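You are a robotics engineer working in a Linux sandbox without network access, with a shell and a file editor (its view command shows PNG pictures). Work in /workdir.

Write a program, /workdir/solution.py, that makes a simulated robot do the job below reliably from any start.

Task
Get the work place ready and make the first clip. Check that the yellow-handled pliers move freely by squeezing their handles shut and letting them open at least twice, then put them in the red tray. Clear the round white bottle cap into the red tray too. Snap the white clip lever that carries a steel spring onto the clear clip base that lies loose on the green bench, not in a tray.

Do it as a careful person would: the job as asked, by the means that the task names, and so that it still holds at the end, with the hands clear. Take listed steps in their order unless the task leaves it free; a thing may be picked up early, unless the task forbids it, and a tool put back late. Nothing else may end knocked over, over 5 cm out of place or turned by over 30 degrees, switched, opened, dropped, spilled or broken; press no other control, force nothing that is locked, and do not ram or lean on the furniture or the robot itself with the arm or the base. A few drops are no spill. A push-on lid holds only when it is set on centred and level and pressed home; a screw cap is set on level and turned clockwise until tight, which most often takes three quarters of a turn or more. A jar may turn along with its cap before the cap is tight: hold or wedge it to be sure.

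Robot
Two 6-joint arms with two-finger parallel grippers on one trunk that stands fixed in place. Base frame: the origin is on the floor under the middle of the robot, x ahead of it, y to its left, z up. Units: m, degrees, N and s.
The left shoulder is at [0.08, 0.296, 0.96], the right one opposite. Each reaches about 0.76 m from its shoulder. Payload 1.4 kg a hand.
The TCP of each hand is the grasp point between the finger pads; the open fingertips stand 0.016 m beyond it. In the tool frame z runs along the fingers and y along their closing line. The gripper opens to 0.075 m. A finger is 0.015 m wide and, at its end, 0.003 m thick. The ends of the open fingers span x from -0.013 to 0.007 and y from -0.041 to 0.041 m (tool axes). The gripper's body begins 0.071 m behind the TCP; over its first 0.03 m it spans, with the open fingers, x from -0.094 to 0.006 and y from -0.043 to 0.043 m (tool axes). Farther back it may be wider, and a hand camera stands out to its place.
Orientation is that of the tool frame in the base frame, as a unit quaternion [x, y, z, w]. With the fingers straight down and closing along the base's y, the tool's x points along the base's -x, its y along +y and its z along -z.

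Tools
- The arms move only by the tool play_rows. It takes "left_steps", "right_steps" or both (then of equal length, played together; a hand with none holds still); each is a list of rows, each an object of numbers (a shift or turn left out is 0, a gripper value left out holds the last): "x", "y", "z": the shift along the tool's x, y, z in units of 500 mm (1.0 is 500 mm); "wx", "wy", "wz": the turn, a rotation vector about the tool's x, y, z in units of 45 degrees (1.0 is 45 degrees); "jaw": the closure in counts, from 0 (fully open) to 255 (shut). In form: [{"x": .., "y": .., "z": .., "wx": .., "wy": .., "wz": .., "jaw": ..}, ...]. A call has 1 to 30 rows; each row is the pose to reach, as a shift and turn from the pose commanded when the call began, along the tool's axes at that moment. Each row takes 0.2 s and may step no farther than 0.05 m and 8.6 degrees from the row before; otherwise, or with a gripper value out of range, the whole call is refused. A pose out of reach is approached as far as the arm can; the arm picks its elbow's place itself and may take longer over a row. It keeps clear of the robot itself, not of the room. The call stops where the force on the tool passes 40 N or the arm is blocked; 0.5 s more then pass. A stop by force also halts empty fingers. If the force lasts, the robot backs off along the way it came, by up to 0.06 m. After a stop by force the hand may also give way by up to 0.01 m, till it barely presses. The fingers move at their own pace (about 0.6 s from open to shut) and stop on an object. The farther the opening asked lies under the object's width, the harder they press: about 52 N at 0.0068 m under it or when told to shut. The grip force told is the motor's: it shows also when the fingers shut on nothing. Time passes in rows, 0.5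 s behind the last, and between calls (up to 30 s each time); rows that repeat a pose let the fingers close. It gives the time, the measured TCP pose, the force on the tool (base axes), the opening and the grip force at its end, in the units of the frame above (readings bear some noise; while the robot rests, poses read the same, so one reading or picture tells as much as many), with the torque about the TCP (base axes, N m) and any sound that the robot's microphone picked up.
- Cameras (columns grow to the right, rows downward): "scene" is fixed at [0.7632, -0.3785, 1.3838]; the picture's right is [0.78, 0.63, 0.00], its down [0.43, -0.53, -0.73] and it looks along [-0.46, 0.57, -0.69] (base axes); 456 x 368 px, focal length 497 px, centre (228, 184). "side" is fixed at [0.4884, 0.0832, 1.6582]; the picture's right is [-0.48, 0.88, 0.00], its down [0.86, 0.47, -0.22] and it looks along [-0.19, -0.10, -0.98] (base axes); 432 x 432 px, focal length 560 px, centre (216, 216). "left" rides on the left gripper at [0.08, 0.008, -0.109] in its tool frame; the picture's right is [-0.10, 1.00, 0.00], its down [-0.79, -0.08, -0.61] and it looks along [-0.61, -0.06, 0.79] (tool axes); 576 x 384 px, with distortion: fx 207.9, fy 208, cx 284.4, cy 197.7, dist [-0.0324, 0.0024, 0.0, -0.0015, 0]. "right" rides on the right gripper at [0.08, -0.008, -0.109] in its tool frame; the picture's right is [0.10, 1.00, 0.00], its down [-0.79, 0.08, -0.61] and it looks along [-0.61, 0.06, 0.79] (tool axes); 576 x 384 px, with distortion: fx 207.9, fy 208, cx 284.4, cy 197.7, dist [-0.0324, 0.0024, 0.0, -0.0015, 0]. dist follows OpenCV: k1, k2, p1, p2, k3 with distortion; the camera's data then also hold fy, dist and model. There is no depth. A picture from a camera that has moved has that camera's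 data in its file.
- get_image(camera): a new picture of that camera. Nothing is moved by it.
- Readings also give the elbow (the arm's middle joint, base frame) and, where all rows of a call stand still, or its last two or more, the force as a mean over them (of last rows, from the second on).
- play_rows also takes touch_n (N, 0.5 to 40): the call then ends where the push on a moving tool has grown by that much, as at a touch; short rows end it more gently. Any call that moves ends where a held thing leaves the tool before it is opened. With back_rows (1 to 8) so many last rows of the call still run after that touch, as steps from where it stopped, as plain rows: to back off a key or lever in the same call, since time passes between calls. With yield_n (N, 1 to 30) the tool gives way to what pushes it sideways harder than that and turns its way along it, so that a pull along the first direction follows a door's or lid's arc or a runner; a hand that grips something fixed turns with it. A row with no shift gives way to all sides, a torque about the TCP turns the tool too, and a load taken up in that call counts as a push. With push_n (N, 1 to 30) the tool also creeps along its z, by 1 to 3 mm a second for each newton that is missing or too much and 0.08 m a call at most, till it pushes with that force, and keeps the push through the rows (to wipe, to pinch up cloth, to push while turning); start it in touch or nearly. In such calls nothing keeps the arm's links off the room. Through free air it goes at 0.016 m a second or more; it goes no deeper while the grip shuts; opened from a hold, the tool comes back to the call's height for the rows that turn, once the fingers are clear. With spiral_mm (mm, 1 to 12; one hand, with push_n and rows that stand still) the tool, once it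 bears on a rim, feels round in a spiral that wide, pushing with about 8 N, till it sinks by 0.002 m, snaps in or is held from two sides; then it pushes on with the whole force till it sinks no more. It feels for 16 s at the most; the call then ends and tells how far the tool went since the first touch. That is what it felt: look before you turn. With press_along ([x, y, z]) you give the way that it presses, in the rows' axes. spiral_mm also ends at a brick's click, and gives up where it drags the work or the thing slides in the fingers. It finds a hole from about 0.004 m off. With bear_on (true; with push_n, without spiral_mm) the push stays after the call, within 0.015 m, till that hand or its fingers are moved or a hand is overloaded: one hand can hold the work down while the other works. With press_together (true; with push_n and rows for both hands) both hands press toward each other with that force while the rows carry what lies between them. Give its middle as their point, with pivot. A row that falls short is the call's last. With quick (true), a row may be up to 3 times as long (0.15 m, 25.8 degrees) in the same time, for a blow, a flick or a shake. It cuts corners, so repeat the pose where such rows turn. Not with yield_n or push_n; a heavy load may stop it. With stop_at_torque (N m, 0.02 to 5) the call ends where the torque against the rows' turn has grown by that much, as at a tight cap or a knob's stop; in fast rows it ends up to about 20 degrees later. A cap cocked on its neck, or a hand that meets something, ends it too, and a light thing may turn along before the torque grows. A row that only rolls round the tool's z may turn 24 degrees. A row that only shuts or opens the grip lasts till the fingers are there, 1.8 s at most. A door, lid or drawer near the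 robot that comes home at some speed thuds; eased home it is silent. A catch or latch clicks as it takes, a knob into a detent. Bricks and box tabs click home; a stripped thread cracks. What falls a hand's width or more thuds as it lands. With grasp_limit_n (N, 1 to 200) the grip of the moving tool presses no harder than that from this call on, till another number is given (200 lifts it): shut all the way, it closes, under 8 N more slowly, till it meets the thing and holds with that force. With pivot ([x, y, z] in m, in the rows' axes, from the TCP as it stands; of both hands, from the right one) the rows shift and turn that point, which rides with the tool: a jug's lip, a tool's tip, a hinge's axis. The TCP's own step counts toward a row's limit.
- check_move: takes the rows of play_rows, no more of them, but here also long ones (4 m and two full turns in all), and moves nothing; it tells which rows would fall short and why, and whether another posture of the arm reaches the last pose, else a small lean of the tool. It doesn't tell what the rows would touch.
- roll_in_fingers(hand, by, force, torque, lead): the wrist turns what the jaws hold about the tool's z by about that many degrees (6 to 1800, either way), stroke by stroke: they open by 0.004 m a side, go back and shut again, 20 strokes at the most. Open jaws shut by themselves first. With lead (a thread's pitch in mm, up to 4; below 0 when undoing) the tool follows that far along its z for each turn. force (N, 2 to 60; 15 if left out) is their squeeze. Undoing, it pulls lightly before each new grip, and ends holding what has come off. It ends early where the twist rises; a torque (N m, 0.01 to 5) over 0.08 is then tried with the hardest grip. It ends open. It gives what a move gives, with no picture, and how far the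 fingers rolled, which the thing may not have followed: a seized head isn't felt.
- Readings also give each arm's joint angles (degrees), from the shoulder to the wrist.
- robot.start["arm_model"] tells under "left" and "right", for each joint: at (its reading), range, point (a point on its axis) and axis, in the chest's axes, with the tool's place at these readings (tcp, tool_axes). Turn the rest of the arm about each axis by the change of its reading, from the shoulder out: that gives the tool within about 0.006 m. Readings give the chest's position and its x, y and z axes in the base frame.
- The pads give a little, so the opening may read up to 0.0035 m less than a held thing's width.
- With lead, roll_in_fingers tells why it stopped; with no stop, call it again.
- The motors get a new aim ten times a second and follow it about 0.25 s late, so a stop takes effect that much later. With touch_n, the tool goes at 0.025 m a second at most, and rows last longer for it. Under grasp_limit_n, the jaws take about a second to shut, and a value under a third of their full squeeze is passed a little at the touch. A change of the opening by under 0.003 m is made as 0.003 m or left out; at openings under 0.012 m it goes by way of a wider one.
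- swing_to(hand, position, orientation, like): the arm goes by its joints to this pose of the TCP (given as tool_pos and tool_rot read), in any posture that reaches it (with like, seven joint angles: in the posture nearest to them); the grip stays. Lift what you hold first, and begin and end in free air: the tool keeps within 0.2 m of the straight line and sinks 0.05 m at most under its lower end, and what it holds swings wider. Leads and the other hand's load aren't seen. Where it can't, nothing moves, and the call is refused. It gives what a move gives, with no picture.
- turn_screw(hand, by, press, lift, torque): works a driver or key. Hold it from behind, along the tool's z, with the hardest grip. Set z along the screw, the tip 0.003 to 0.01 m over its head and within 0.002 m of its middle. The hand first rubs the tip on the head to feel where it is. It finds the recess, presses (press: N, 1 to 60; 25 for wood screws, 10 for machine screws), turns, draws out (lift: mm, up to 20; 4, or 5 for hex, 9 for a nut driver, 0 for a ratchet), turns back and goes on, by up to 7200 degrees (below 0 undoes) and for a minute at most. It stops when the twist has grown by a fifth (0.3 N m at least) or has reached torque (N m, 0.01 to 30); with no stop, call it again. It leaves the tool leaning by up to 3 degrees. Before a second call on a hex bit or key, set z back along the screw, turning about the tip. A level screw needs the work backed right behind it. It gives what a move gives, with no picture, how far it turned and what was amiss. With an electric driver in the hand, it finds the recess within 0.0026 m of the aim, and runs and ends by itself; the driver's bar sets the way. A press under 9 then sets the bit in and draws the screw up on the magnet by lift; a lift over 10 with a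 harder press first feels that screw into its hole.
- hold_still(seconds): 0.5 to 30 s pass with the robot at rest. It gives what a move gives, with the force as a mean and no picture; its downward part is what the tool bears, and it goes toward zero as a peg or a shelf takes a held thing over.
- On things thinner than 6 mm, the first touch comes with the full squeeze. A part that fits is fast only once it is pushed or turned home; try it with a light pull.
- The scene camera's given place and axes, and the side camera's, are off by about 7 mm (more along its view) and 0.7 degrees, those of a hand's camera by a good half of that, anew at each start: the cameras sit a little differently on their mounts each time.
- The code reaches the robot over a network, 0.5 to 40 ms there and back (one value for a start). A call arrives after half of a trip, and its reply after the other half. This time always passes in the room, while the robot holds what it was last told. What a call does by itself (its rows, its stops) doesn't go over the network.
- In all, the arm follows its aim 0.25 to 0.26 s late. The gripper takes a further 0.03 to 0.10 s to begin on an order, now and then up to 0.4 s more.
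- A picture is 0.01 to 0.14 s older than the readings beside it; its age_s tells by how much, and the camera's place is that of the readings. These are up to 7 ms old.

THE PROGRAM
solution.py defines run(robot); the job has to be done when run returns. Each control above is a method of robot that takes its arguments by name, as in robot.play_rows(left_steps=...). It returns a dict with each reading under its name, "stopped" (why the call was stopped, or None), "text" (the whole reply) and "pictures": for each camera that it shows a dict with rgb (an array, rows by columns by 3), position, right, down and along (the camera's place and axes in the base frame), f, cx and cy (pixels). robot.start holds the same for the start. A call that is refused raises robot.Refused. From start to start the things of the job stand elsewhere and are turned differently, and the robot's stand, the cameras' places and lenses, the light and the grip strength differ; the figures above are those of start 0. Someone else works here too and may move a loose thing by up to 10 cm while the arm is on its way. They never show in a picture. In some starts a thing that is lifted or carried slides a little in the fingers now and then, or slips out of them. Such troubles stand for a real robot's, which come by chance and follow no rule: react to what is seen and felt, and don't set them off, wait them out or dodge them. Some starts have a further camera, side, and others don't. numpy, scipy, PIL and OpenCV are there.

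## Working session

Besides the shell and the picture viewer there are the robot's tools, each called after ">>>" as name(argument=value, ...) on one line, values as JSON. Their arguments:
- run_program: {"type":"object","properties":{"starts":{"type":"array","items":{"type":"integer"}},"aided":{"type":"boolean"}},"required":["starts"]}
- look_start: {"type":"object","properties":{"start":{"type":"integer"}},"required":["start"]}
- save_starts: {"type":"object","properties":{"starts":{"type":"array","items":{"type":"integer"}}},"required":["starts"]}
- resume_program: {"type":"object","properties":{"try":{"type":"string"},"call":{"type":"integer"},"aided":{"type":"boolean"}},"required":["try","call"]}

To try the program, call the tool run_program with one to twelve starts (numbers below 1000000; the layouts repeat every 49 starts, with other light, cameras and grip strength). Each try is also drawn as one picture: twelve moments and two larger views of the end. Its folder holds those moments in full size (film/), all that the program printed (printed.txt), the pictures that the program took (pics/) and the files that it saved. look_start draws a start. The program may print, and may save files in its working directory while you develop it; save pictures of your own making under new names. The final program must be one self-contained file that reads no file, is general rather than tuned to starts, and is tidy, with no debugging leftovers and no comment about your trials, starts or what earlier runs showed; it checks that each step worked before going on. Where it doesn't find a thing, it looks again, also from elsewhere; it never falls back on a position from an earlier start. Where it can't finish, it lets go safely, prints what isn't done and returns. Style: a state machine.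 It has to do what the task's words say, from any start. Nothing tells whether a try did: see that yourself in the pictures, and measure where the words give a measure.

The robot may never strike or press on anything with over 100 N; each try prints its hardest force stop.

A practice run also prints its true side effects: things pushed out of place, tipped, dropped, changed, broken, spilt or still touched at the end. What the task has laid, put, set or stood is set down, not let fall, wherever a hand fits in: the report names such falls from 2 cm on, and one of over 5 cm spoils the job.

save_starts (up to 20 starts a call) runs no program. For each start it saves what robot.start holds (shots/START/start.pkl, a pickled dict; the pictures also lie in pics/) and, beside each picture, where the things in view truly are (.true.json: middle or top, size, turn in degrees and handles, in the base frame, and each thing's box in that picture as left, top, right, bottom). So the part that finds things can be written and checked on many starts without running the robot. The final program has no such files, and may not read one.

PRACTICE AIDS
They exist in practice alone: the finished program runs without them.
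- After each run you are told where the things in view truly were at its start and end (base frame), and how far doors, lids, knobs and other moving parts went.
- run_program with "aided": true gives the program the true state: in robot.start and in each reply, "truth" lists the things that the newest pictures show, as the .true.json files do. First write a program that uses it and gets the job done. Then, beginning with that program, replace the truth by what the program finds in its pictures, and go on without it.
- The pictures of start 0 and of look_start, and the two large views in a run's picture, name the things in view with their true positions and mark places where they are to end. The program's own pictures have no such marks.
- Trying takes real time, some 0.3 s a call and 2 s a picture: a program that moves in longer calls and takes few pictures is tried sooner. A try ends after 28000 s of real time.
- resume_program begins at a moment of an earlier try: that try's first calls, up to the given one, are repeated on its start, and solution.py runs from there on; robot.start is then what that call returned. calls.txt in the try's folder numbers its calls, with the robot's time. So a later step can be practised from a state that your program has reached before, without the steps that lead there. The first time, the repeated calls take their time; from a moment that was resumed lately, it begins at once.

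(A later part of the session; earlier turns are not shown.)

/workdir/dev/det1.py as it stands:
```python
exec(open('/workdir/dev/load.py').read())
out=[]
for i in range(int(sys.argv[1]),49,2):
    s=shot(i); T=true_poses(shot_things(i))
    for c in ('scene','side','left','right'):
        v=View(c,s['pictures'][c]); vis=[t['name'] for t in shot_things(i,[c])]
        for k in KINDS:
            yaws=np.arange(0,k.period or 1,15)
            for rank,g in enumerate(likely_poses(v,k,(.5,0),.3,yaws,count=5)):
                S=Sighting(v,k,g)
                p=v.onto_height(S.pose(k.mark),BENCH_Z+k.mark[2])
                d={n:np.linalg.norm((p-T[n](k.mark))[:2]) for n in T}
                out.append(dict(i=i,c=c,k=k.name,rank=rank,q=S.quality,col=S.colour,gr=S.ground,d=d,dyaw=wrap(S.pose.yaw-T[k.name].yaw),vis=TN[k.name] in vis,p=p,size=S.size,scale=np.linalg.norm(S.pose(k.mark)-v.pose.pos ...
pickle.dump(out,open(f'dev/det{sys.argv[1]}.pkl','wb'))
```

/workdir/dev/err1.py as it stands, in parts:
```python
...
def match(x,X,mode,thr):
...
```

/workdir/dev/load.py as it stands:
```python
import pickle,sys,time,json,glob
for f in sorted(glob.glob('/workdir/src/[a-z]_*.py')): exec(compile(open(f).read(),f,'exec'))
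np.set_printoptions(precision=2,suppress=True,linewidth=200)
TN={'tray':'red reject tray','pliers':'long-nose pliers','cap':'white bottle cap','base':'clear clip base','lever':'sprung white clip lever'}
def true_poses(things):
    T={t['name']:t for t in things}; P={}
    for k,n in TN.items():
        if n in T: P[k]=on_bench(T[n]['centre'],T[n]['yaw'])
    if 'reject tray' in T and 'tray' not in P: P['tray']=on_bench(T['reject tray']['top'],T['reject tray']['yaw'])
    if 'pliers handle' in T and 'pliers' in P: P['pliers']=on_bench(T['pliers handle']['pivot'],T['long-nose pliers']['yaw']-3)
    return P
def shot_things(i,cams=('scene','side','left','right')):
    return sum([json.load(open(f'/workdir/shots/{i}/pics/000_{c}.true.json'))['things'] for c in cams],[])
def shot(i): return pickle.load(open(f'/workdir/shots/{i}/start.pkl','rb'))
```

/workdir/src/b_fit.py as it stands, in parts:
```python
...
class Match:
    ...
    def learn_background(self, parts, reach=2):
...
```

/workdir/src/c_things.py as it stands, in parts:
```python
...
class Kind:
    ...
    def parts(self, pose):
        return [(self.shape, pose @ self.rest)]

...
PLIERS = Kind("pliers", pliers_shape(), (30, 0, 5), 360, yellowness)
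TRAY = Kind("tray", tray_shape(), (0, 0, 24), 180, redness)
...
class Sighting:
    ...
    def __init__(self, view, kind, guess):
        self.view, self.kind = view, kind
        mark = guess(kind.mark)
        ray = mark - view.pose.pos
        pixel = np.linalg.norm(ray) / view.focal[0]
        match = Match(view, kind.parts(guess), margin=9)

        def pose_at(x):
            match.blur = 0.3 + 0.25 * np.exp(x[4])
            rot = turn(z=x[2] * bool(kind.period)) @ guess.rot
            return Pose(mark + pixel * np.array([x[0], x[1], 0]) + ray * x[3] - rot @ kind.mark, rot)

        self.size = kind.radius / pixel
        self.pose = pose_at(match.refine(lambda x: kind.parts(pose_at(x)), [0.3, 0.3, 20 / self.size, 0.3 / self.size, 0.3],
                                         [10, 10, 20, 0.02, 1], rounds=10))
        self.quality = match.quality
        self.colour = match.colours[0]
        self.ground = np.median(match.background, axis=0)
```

```bash
cd /workdir; cat > dev/det2.py <<'E'
exec(open('/workdir/dev/load.py').read())
O=pickle.load(open('dev/det0.pkl','rb'))+pickle.load(open('dev/det1.pkl','rb'))
for o in O:
    thr=.025 if o['c'] in('scene','side') else .06
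    n=min(o['d'],key=o['d'].get); o['is']=n if o['d'][n]<thr else None
    o['white']=o['col'].min()/max(o['col'].max(),1); g=o['gr']; o['green']=(g[1]-g[0])/(g[1]+10); o['gb']=(g[1]-g[2])/(g[1]+10); o['con']=o['col'][0]-g[0]
pc=lambda a:np.percentile(a,[0,5,25,50,75,95,100]) if len(a) else None
for k in KINDS:
  for cs in (('scene','side'),('left','right')):
    A=[o for o in O if o['k']==k.name and o['c'] in cs]
    G={}
    for o in A:
        if o['is']==k.name and o['q']>G.get((o['i'],o['c']),{'q':-9})['q']: G[(o['i'],o['c'])]=o
    G=list(G.values())
    print(k.name,cs,'found',len(G),'rank',np.bincount([o['rank'] for o in G]))
    print('   q',pc([o['q'] for o in G]),'scale',pc([o['scale'] for o in G]))
    if k.tint is whiteness:
        for f in ('white','green','gb','con'): print('   ',f,pc([o[f] for o in G]))
    print('   yaw',pc([abs((o['dyaw']+90)%180-90) for o in G]),'flips',np.mean([abs(o['dyaw'])>90 for o in G]))
    B=[o for o in A if o['is']!=k.name and (k.tint is not whiteness or (o['green']>0.08 and o['white']>.7))]
    for n in set(o['is'] for o in B): print('   false',n,len([o for o in B if o['is']==n]),pc([o['q'] for o in B if o['is']==n]))
E
python3 dev/det2.py
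```

```text
tray ('scene', 'side') found 94 rank [93  1]
   q [0.73 0.87 0.93 0.94 0.95 0.97 0.98] scale [0.99 1.   1.02 1.05 1.08 1.11 1.19]
   yaw [ 0.03  0.06  0.3   0.47  0.72  1.92 89.73] flips 0.5531914893617021
   false None 378 [0.28 0.38 0.53 0.84 0.89 0.92 0.97]
   false lever 5 [0.42 0.44 0.5  0.5  0.67 0.77 0.8 ]
tray ('left', 'right') found 78 rank [73  4  0  1]
   q [0.67 0.8  0.92 0.94 0.95 0.96 0.97] scale [0.96 0.99 1.02 1.05 1.11 1.16 1.22]
   yaw [ 0.09  0.31  1.09  2.08  4.55 87.91 89.96] flips 0.5897435897435898
   false None 347 [0.2  0.38 0.77 0.87 0.91 0.94 0.96]
   false cap 4 [0.54 0.56 0.68 0.8  0.87 0.9  0.91]
   false pliers 4 [0.28 0.28 0.31 0.36 0.49 0.68 0.72]
   false base 3 [0.9  0.9  0.9  0.91 0.94 0.97 0.98]
pliers ('scene', 'side') found 95 rank [93  2]
   q [0.54 0.71 0.79 0.82 0.86 0.89 0.91] scale [0.98 0.99 1.   1.01 1.02 1.03 1.05]
   yaw [ 0.01  0.04  0.23  0.53  0.91  1.74 31.83] flips 0.021052631578947368
   false None 185 [0.21 0.51 0.61 0.67 0.72 0.76 0.79]
pliers ('left', 'right') found 98 rank [78 17  3]
   q [0.34 0.57 0.74 0.82 0.86 0.92 0.94] scale [0.94 0.97 0.99 1.01 1.03 1.06 1.12]
   yaw [ 0.    0.19  0.99  2.38  6.89 37.67 56.  ] flips 0.19387755102040816
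   false None 32 [0.39 0.59 0.64 0.71 0.76 0.8  0.81]
   false lever 2 [0.69 0.7  0.72 0.74 0.76 0.78 0.79]
   false cap 1 [0.7 0.7 0.7 0.7 0.7 0.7 0.7]
   false base 3 [0.71 0.71 0.73 0.75 0.75 0.75 0.76]
cap ('scene', 'side') found 97 rank [97]
   q [0.95 0.96 0.98 0.99 0.99 1.   1.  ] scale [0.99 1.   1.01 1.02 1.03 1.04 1.06]
    white [0.84 0.88 0.95 0.98 1.   1.   1.  ]
    green [0.1  0.13 0.27 0.37 0.51 0.59 0.63]
    gb [-0.04 -0.02  0.02  0.04  0.06  0.11  0.17]
    con [ 99.51 109.57 154.8  179.52 203.18 212.66 222.62]
   yaw [ 1. 12. 33. 45. 66. 86. 89.] flips 0.5154639175257731
   false base 26 [0.49 0.54 0.6  0.64 0.73 0.79 0.82]
   false None 36 [0.42 0.46 0.65 0.74 0.79 0.84 0.91]
   false lever 51 [0.49 0.61 0.7  0.74 0.82 0.85 0.87]
cap ('left', 'right') found 65 rank [57  3  1  2  2]
   q [0.69 0.86 0.97 0.99 0.99 1.   1.  ] scale [0.93 0.94 0.99 1.02 1.05 1.07 1.09]
    white [0.81 0.89 0.95 0.97 0.99 1.   1.  ]
    green [-0.42  0.11  0.24  0.35  0.43  0.55  0.58]
    gb [-0.05 -0.01  0.02  0.04  0.06  0.11  0.57]
    con [-20.98  91.78 145.7  167.68 193.08 204.95 216.58]
   yaw [ 1.  13.6 32.  45.  66.  87.6 89. ] flips 0.5076923076923077
   false None 36 [0.53 0.59 0.79 0.87 0.91 0.96 0.98]
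   false base 33 [0.67 0.68 0.77 0.82 0.88 0.95 0.99]
   false pliers 1 [0.78 0.78 0.78 0.78 0.78 0.78 0.78]
   false lever 71 [0.58 0.65 0.77 0.82 0.87 0.91 0.93]
base ('scene', 'side') found 92 rank [88  2  0  2]
   q [0.59 0.81 0.88 0.93 0.96 0.97 0.98] scale [0.96 0.97 1.01 1.02 1.03 1.04 1.04]
    white [0.75 0.9  0.94 0.96 0.97 1.   1.  ]
    green [0.13 0.19 0.29 0.41 0.52 0.57 0.67]
    gb [-0.04 -0.02  0.01  0.04  0.06  0.1   0.14]
    con [ 77.   100.68 121.14 139.46 154.99 178.87 203.18]
   yaw [0.   0.08 0.29 0.7  1.23 2.23 2.8 ] flips 0.0
   false None 20 [0.72 0.72 0.78 0.82 0.86 0.91 0.94]
   false lever 24 [0.62 0.64 0.73 0.81 0.84 0.88 0.93]
base ('left', 'right') found 74 rank [65  5  1  1  2]
   q [0.83 0.87 0.95 0.97 0.98 0.99 0.99] scale [0.97 0.98 1.   1.01 1.02 1.04 1.06]
    white [0.87 0.91 0.94 0.95 0.97 0.99 1.  ]
    green [0.08 0.16 0.26 0.4  0.51 0.57 0.6 ]
    gb [-0.04 -0.01  0.01  0.04  0.06  0.1   0.31]
    con [ 49.4   80.98 110.32 134.99 147.81 173.38 191.82]
   yaw [ 0.01  0.19  0.88  1.91  3.49  8.37 82.63] flips 0.06756756756756757
   false None 25 [0.46 0.52 0.76 0.86 0.91 0.95 0.98]
   false cap 10 [0.92 0.92 0.94 0.95 0.96 0.97 0.98]
   false pliers 3 [0.62 0.65 0.75 0.88 0.88 0.88 0.88]
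   false lever 75 [0.79 0.83 0.9  0.93 0.95 0.98 0.98]
lever ('scene', 'side') found 84 rank [73  4  0  3  4]
   q [0.57 0.82 0.93 0.96 0.98 0.99 0.99] scale [0.97 0.98 0.99 1.   1.01 1.01 1.04]
    white [0.78 0.9  0.94 0.97 0.98 1.   1.  ]
    green [0.13 0.18 0.26 0.36 0.5  0.56 0.58]
    gb [-0.11 -0.04  0.01  0.03  0.04  0.08  0.14]
    con [ 88.84 102.19 137.69 158.39 174.37 203.24 236.09]
   yaw [ 0.    0.03  0.23  0.67  1.08  1.72 80.14] flips 0.0
   false None 30 [0.44 0.57 0.77 0.85 0.93 0.96 0.97]
   false base 35 [0.56 0.58 0.71 0.76 0.81 0.88 0.91]
lever ('left', 'right') found 85 rank [51  9 13  9  3]
   q [0.87 0.93 0.97 0.98 0.99 0.99 1.  ] scale [0.92 0.94 0.98 0.99 1.01 1.03 1.07]
    white [0.88 0.91 0.94 0.96 0.98 0.99 1.  ]
    green [0.22 0.25 0.34 0.42 0.49 0.52 0.54]
    gb [-0.04 -0.01  0.01  0.03  0.05  0.09  0.1 ]
    con [ 96.96 115.74 134.95 159.12 173.01 194.73 230.98]
   yaw [ 0.04  0.2   0.92  1.67  2.91  8.   80.58] flips 0.011764705882352941
   false None 27 [0.3  0.55 0.65 0.8  0.88 0.93 0.94]
   false cap 26 [0.77 0.83 0.92 0.95 0.96 0.98 0.98]
   false pliers 3 [0.41 0.44 0.55 0.69 0.77 0.83 0.85]
   false base 57 [0.7  0.77 0.86 0.92 0.95 0.97 0.99]
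```

```bash
cd /workdir; python3 - <<'E'
s=open('src/c_things.py').read()
s=s.replace('''        self.ground = np.median(match.background, axis=0)
''','''        self.ground = np.median(match.background, axis=0)
        match.learn_background(kind.parts(self.pose), reach=3)
        cover = match.cover(kind.parts(self.pose))[match.used]
        drawn = cover[:, 0] if kind is PLIERS else cover.sum(1)
        seen = kind.tint(match.seen)
        self.likeness = np.cov(drawn, seen)[0, 1] / np.sqrt((drawn.var() + 1e-3) * (seen.var() + 100)) if len(seen) > 12 else 0
''')
s=s.replace("[10, 10, 20, 0.02, 1]","[10, 10, 20, 0.002 if kind is TRAY else 0.02, 1]")
open('src/c_things.py','w').write(s)
s=open('dev/det1.py').read()
s=s.replace("q=S.quality,","q=S.likeness,q0=S.quality,").replace("count=5","count=4").replace("('scene','side','left','right'):\n        v=","('scene','side','left'):\n        v=")
open('dev/det1.py','w').write(s)
E
export OMP_NUM_THREADS=1 OPENBLAS_NUM_THREADS=1; time (python3 dev/det1.py 0 & python3 dev/det1.py 1; wait); python3 dev/det2.py | grep -v -E "white|green|gb|con "
```

```text
tray ('scene', 'side') found 95 rank [94  1]
   q [0.47 0.8  0.9  0.94 0.96 0.97 0.97] scale [1.   1.   1.   1.01 1.01 1.01 1.02]
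   yaw [ 0.    0.03  0.2   0.44  0.79  2.05 89.83] flips 0.5473684210526316
   false None 288 [0.16 0.33 0.44 0.51 0.55 0.69 0.93]
   false lever 3 [0.3  0.3  0.3  0.31 0.38 0.43 0.45]
   false base 1 [0.33 0.33 0.33 0.33 0.33 0.33 0.33]
tray ('left', 'right') found 29 rank [25  3  0  1]
   q [0.47 0.51 0.67 0.76 0.89 0.91 0.92] scale [1.   1.   1.   1.   1.   1.01 1.01]
   yaw [ 0.21  0.38  0.57  1.89 84.33 88.5  89.03] flips 0.5517241379310345
   false None 158 [0.12 0.35 0.45 0.5  0.54 0.61 0.68]
   false cap 1 [0.43 0.43 0.43 0.43 0.43 0.43 0.43]
   false pliers 2 [0.43 0.43 0.45 0.46 0.48 0.5  0.5 ]
   false base 2 [0.48 0.49 0.49 0.5  0.5  0.51 0.51]
pliers ('scene', 'side') found 95 rank [93  2]
   q [0.59 0.82 0.89 0.9  0.91 0.92 0.93] scale [0.98 0.99 1.   1.01 1.02 1.03 1.05]
   yaw [ 0.01  0.04  0.23  0.53  0.91  1.74 31.83] flips 0.021052631578947368
   false None 185 [0.3  0.54 0.59 0.62 0.64 0.67 0.91]
pliers ('left', 'right') found 49 rank [49]
   q [0.43 0.57 0.84 0.9  0.92 0.93 0.93] scale [0.96 0.97 0.99 1.02 1.04 1.07 1.1 ]
   yaw [ 0.    0.18  0.89  2.12  3.99  8.17 23.13] flips 0.0
   false None 7 [0.37 0.39 0.47 0.52 0.62 0.67 0.69]
   false lever 1 [0.6 0.6 0.6 0.6 0.6 0.6 0.6]
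   false base 2 [0.56 0.57 0.57 0.58 0.59 0.6  0.6 ]
cap ('scene', 'side') found 97 rank [97]
   q [0.44 0.83 0.91 0.93 0.95 0.97 0.98] scale [0.99 1.   1.01 1.02 1.03 1.04 1.06]
   yaw [ 1. 12. 33. 45. 66. 86. 89.] flips 0.5154639175257731
   false None 25 [0.04 0.14 0.4  0.53 0.6  0.68 0.72]
   false lever 46 [0.31 0.54 0.63 0.68 0.73 0.77 0.79]
   false base 19 [0.46 0.47 0.52 0.58 0.61 0.64 0.68]
cap ('left', 'right') found 21 rank [17  3  0  1]
   q [0.28 0.38 0.8  0.85 0.88 0.9  0.93] scale [0.94 0.95 0.99 1.02 1.04 1.06 1.08]
   yaw [ 6. 12. 30. 42. 66. 88. 89.] flips 0.5238095238095238
   false None 5 [0.57 0.57 0.6  0.63 0.84 0.86 0.86]
   false lever 43 [0.43 0.67 0.72 0.74 0.78 0.81 0.83]
   false base 6 [0.55 0.56 0.58 0.65 0.71 0.75 0.75]
base ('scene', 'side') found 92 rank [88  2  0  2]
   q [0.84 0.87 0.91 0.93 0.95 0.97 0.97] scale [0.96 0.97 1.01 1.02 1.03 1.04 1.04]
   yaw [0.   0.08 0.29 0.7  1.23 2.23 2.8 ] flips 0.0
   false None 14 [0.6  0.63 0.69 0.72 0.82 0.85 0.9 ]
   false lever 12 [0.6  0.61 0.66 0.72 0.74 0.79 0.84]
base ('left', 'right') found 41 rank [39  2]
   q [0.85 0.91 0.95 0.96 0.97 0.98 0.98] scale [0.97 0.98 1.   1.01 1.02 1.04 1.05]
   yaw [0.01 0.15 0.55 1.6  3.1  6.2  8.5 ] flips 0.0
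   false None 7 [0.56 0.6  0.7  0.79 0.83 0.91 0.92]
   false lever 35 [0.8  0.8  0.86 0.88 0.9  0.91 0.97]
   false cap 9 [0.85 0.87 0.91 0.92 0.92 0.93 0.94]
   false pliers 1 [0.72 0.72 0.72 0.72 0.72 0.72 0.72]
lever ('scene', 'side') found 80 rank [73  4  0  3]
   q [0.7  0.79 0.92 0.95 0.96 0.97 0.98] scale [0.97 0.98 0.99 1.   1.01 1.01 1.04]
   yaw [ 0.    0.02  0.23  0.69  1.1   1.73 80.14] flips 0.0
   false None 20 [0.22 0.5  0.61 0.72 0.83 0.95 0.96]
   false base 22 [0.55 0.6  0.66 0.71 0.74 0.77 0.78]
lever ('left', 'right') found 47 rank [44  1  2]
   q [0.79 0.91 0.97 0.98 0.98 0.98 0.98] scale [0.96 0.96 0.98 0.99 1.   1.03 1.04]
   yaw [ 0.04  0.13  0.73  1.52  3.32  9.03 80.58] flips 0.02127659574468085
   false None 9 [0.28 0.32 0.44 0.62 0.7  0.8  0.8 ]
   false cap 7 [0.66 0.69 0.77 0.81 0.91 0.96 0.96]
   false base 23 [0.7  0.71 0.77 0.8  0.82 0.97 0.98]
real	5m34.762s
user	10m20.707s
sys	0m5.412s
```

```bash
cd /workdir; cat > dev/det3.py <<'E'
exec(open('dev/det2.py').read().split("pc=")[0])
for c in ('scene','side'):
  for k in KINDS:
    for i in range(49):
        A=[o for o in O if o['k']==k.name and o['c']==c and o['i']==i and (k.tint is not whiteness or (o['green']>0.08 and o['white']>.7))]
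        o=max(A,key=lambda o:o['q']) if A else None
        vis=TN[k.name] in [t['name'] for t in shot_things(i,[c])]
        if o is None: print(c,k.name,i,'none',vis)
        elif o['is']!=k.name or o['q']<.8: print(c,k.name,i,'is',o['is'],'vis',vis,'q %.2f %.2f'%(o['q'],o['q0']),o['p'],'d %.3f'%o['d'][k.name],o['col'],o['gr'])
E
python3 dev/det3.py
```

```text
scene tray 3 is None vis True q 0.90 0.93 [ 0.52 -0.03  0.77] d 0.026 [189.16  69.92  70.1 ] [ 71.64 110.38 112.72]
scene tray 18 is None vis True q 0.93 0.96 [ 0.48 -0.15  0.77] d 0.028 [198.26  59.45  53.47] [41.79 92.21 87.31]
scene pliers 1 is None vis True q 0.90 0.74 [0.36 0.16 0.76] d 0.026 [219.51 209.69  65.52] [37.23 94.24 91.  ]
scene pliers 2 is None vis True q 0.86 0.52 [0.39 0.04 0.76] d 0.028 [248.69 243.27 120.84] [156.   178.12 166.6 ]
scene pliers 3 is None vis True q 0.90 0.67 [0.36 0.13 0.76] d 0.032 [179.62 177.57  62.02] [ 67.87 100.77 101.85]
scene pliers 18 is None vis True q 0.88 0.76 [0.34 0.05 0.76] d 0.034 [218.89 208.59  76.41] [ 51.63 103.9   96.66]
scene pliers 25 is None vis True q 0.91 0.59 [0.39 0.05 0.76] d 0.027 [223.12 209.95  79.89] [122.17 144.65 139.19]
scene cap 22 is cap vis True q 0.44 0.97 [0.55 0.05 0.76] d 0.007 [252.   252.9  254.84] [152.49 175.5  179.13]
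scene base 3 is None vis True q 0.81 0.91 [0.45 0.05 0.75] d 0.030 [240.54 250.09 254.19] [151.1  178.55 185.62]
scene base 18 none True
scene lever 2 is None vis True q 0.95 0.95 [0.43 0.13 0.75] d 0.026 [262.74 262.97 261.58] [ 67.66 120.46 110.5 ]
scene lever 3 is None vis True q 0.96 0.97 [0.44 0.15 0.75] d 0.031 [197.6  208.68 216.62] [51.12 91.86 93.95]
scene lever 7 is lever vis True q 0.79 0.89 [0.48 0.15 0.75] d 0.012 [236.79 227.18 206.24] [ 75.25 104.96  88.91]
scene lever 10 none True
scene lever 18 is None vis True q 0.73 0.65 [0.39 0.16 0.75] d 0.030 [187.47 191.18 188.58] [ 90.01 124.23 119.55]
scene lever 22 none True
scene lever 25 is None vis True q 0.94 0.93 [0.43 0.18 0.75] d 0.028 [216.15 218.73 215.82] [44.3  88.34 84.07]
scene lever 30 is lever vis True q 0.78 0.90 [0.43 0.12 0.75] d 0.020 [202.66 213.73 218.03] [ 98.05 126.43 128.57]
scene lever 31 none True
scene lever 36 is base vis True q 0.75 0.91 [0.44 0.08 0.75] d 0.084 [242.54 250.14 252.52] [131.84 168.06 171.56]
scene lever 40 is lever vis True q 0.71 0.57 [0.44 0.04 0.75] d 0.016 [164.27 180.73 182.08] [ 50.12 126.16 136.36]
scene lever 42 is lever vis True q 0.70 0.81 [0.42 0.16 0.75] d 0.003 [193.59 219.68 227.65] [ 53.15 137.84 153.99]
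scene lever 47 is lever vis True q 0.79 0.89 [0.45 0.12 0.75] d 0.011 [240.62 234.72 230.22] [112.41 132.68 127.18]
side tray 9 is tray vis True q 0.68 0.72 [ 0.51 -0.11  0.77] d 0.006 [141.59  64.19  60.71] [69.36 91.7  87.68]
side tray 13 is tray vis True q 0.57 0.70 [ 0.53 -0.09  0.77] d 0.021 [153.35  73.29  70.32] [ 62.55 104.31 100.5 ]
side tray 21 is tray vis True q 0.79 0.81 [ 0.5  -0.2   0.77] d 0.008 [164.65  60.67  55.67] [70.32 86.44 82.28]
side tray 36 is tray vis True q 0.47 0.65 [ 0.41 -0.12  0.77] d 0.012 [154.32  71.37  67.68] [ 95.02 100.58  97.88]
side tray 38 is None vis True q 0.54 0.89 [0.65 0.1  0.77] d 0.276 [215.4  197.46  99.06] [114.09 121.07  82.36]
side tray 44 is None vis True q 0.71 0.53 [0.72 0.2  0.77] d 0.468 [153.28 157.7  158.89] [ 80.12 146.3  185.79]
side pliers 31 is pliers vis True q 0.72 0.79 [0.42 0.03 0.76] d 0.009 [240.68 232.14 110.12] [109.73 143.65 134.18]
side cap 14 is lever vis True q 0.61 0.60 [0.61 0.17 0.76] d 0.282 [186.07 189.83 189.78] [56.81 90.52 89.44]
side cap 43 is cap vis True q 0.77 0.99 [ 0.59 -0.1   0.76] d 0.004 [238.37 234.6  224.74] [128.14 143.82 134.29]
side base 5 none True
side base 20 none True
side base 27 none True
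side base 28 none True
side lever 5 none True
side lever 7 none True
side lever 9 none True
side lever 13 none True
side lever 14 none True
side lever 20 none True
side lever 21 none True
side lever 22 none True
side lever 26 is None vis True q 0.92 0.83 [0.69 0.19 0.75] d 0.273 [190.02 182.27 182.76] [ 60.08 128.74 165.05]
side lever 28 none True
side lever 35 none True
side lever 37 none True
```

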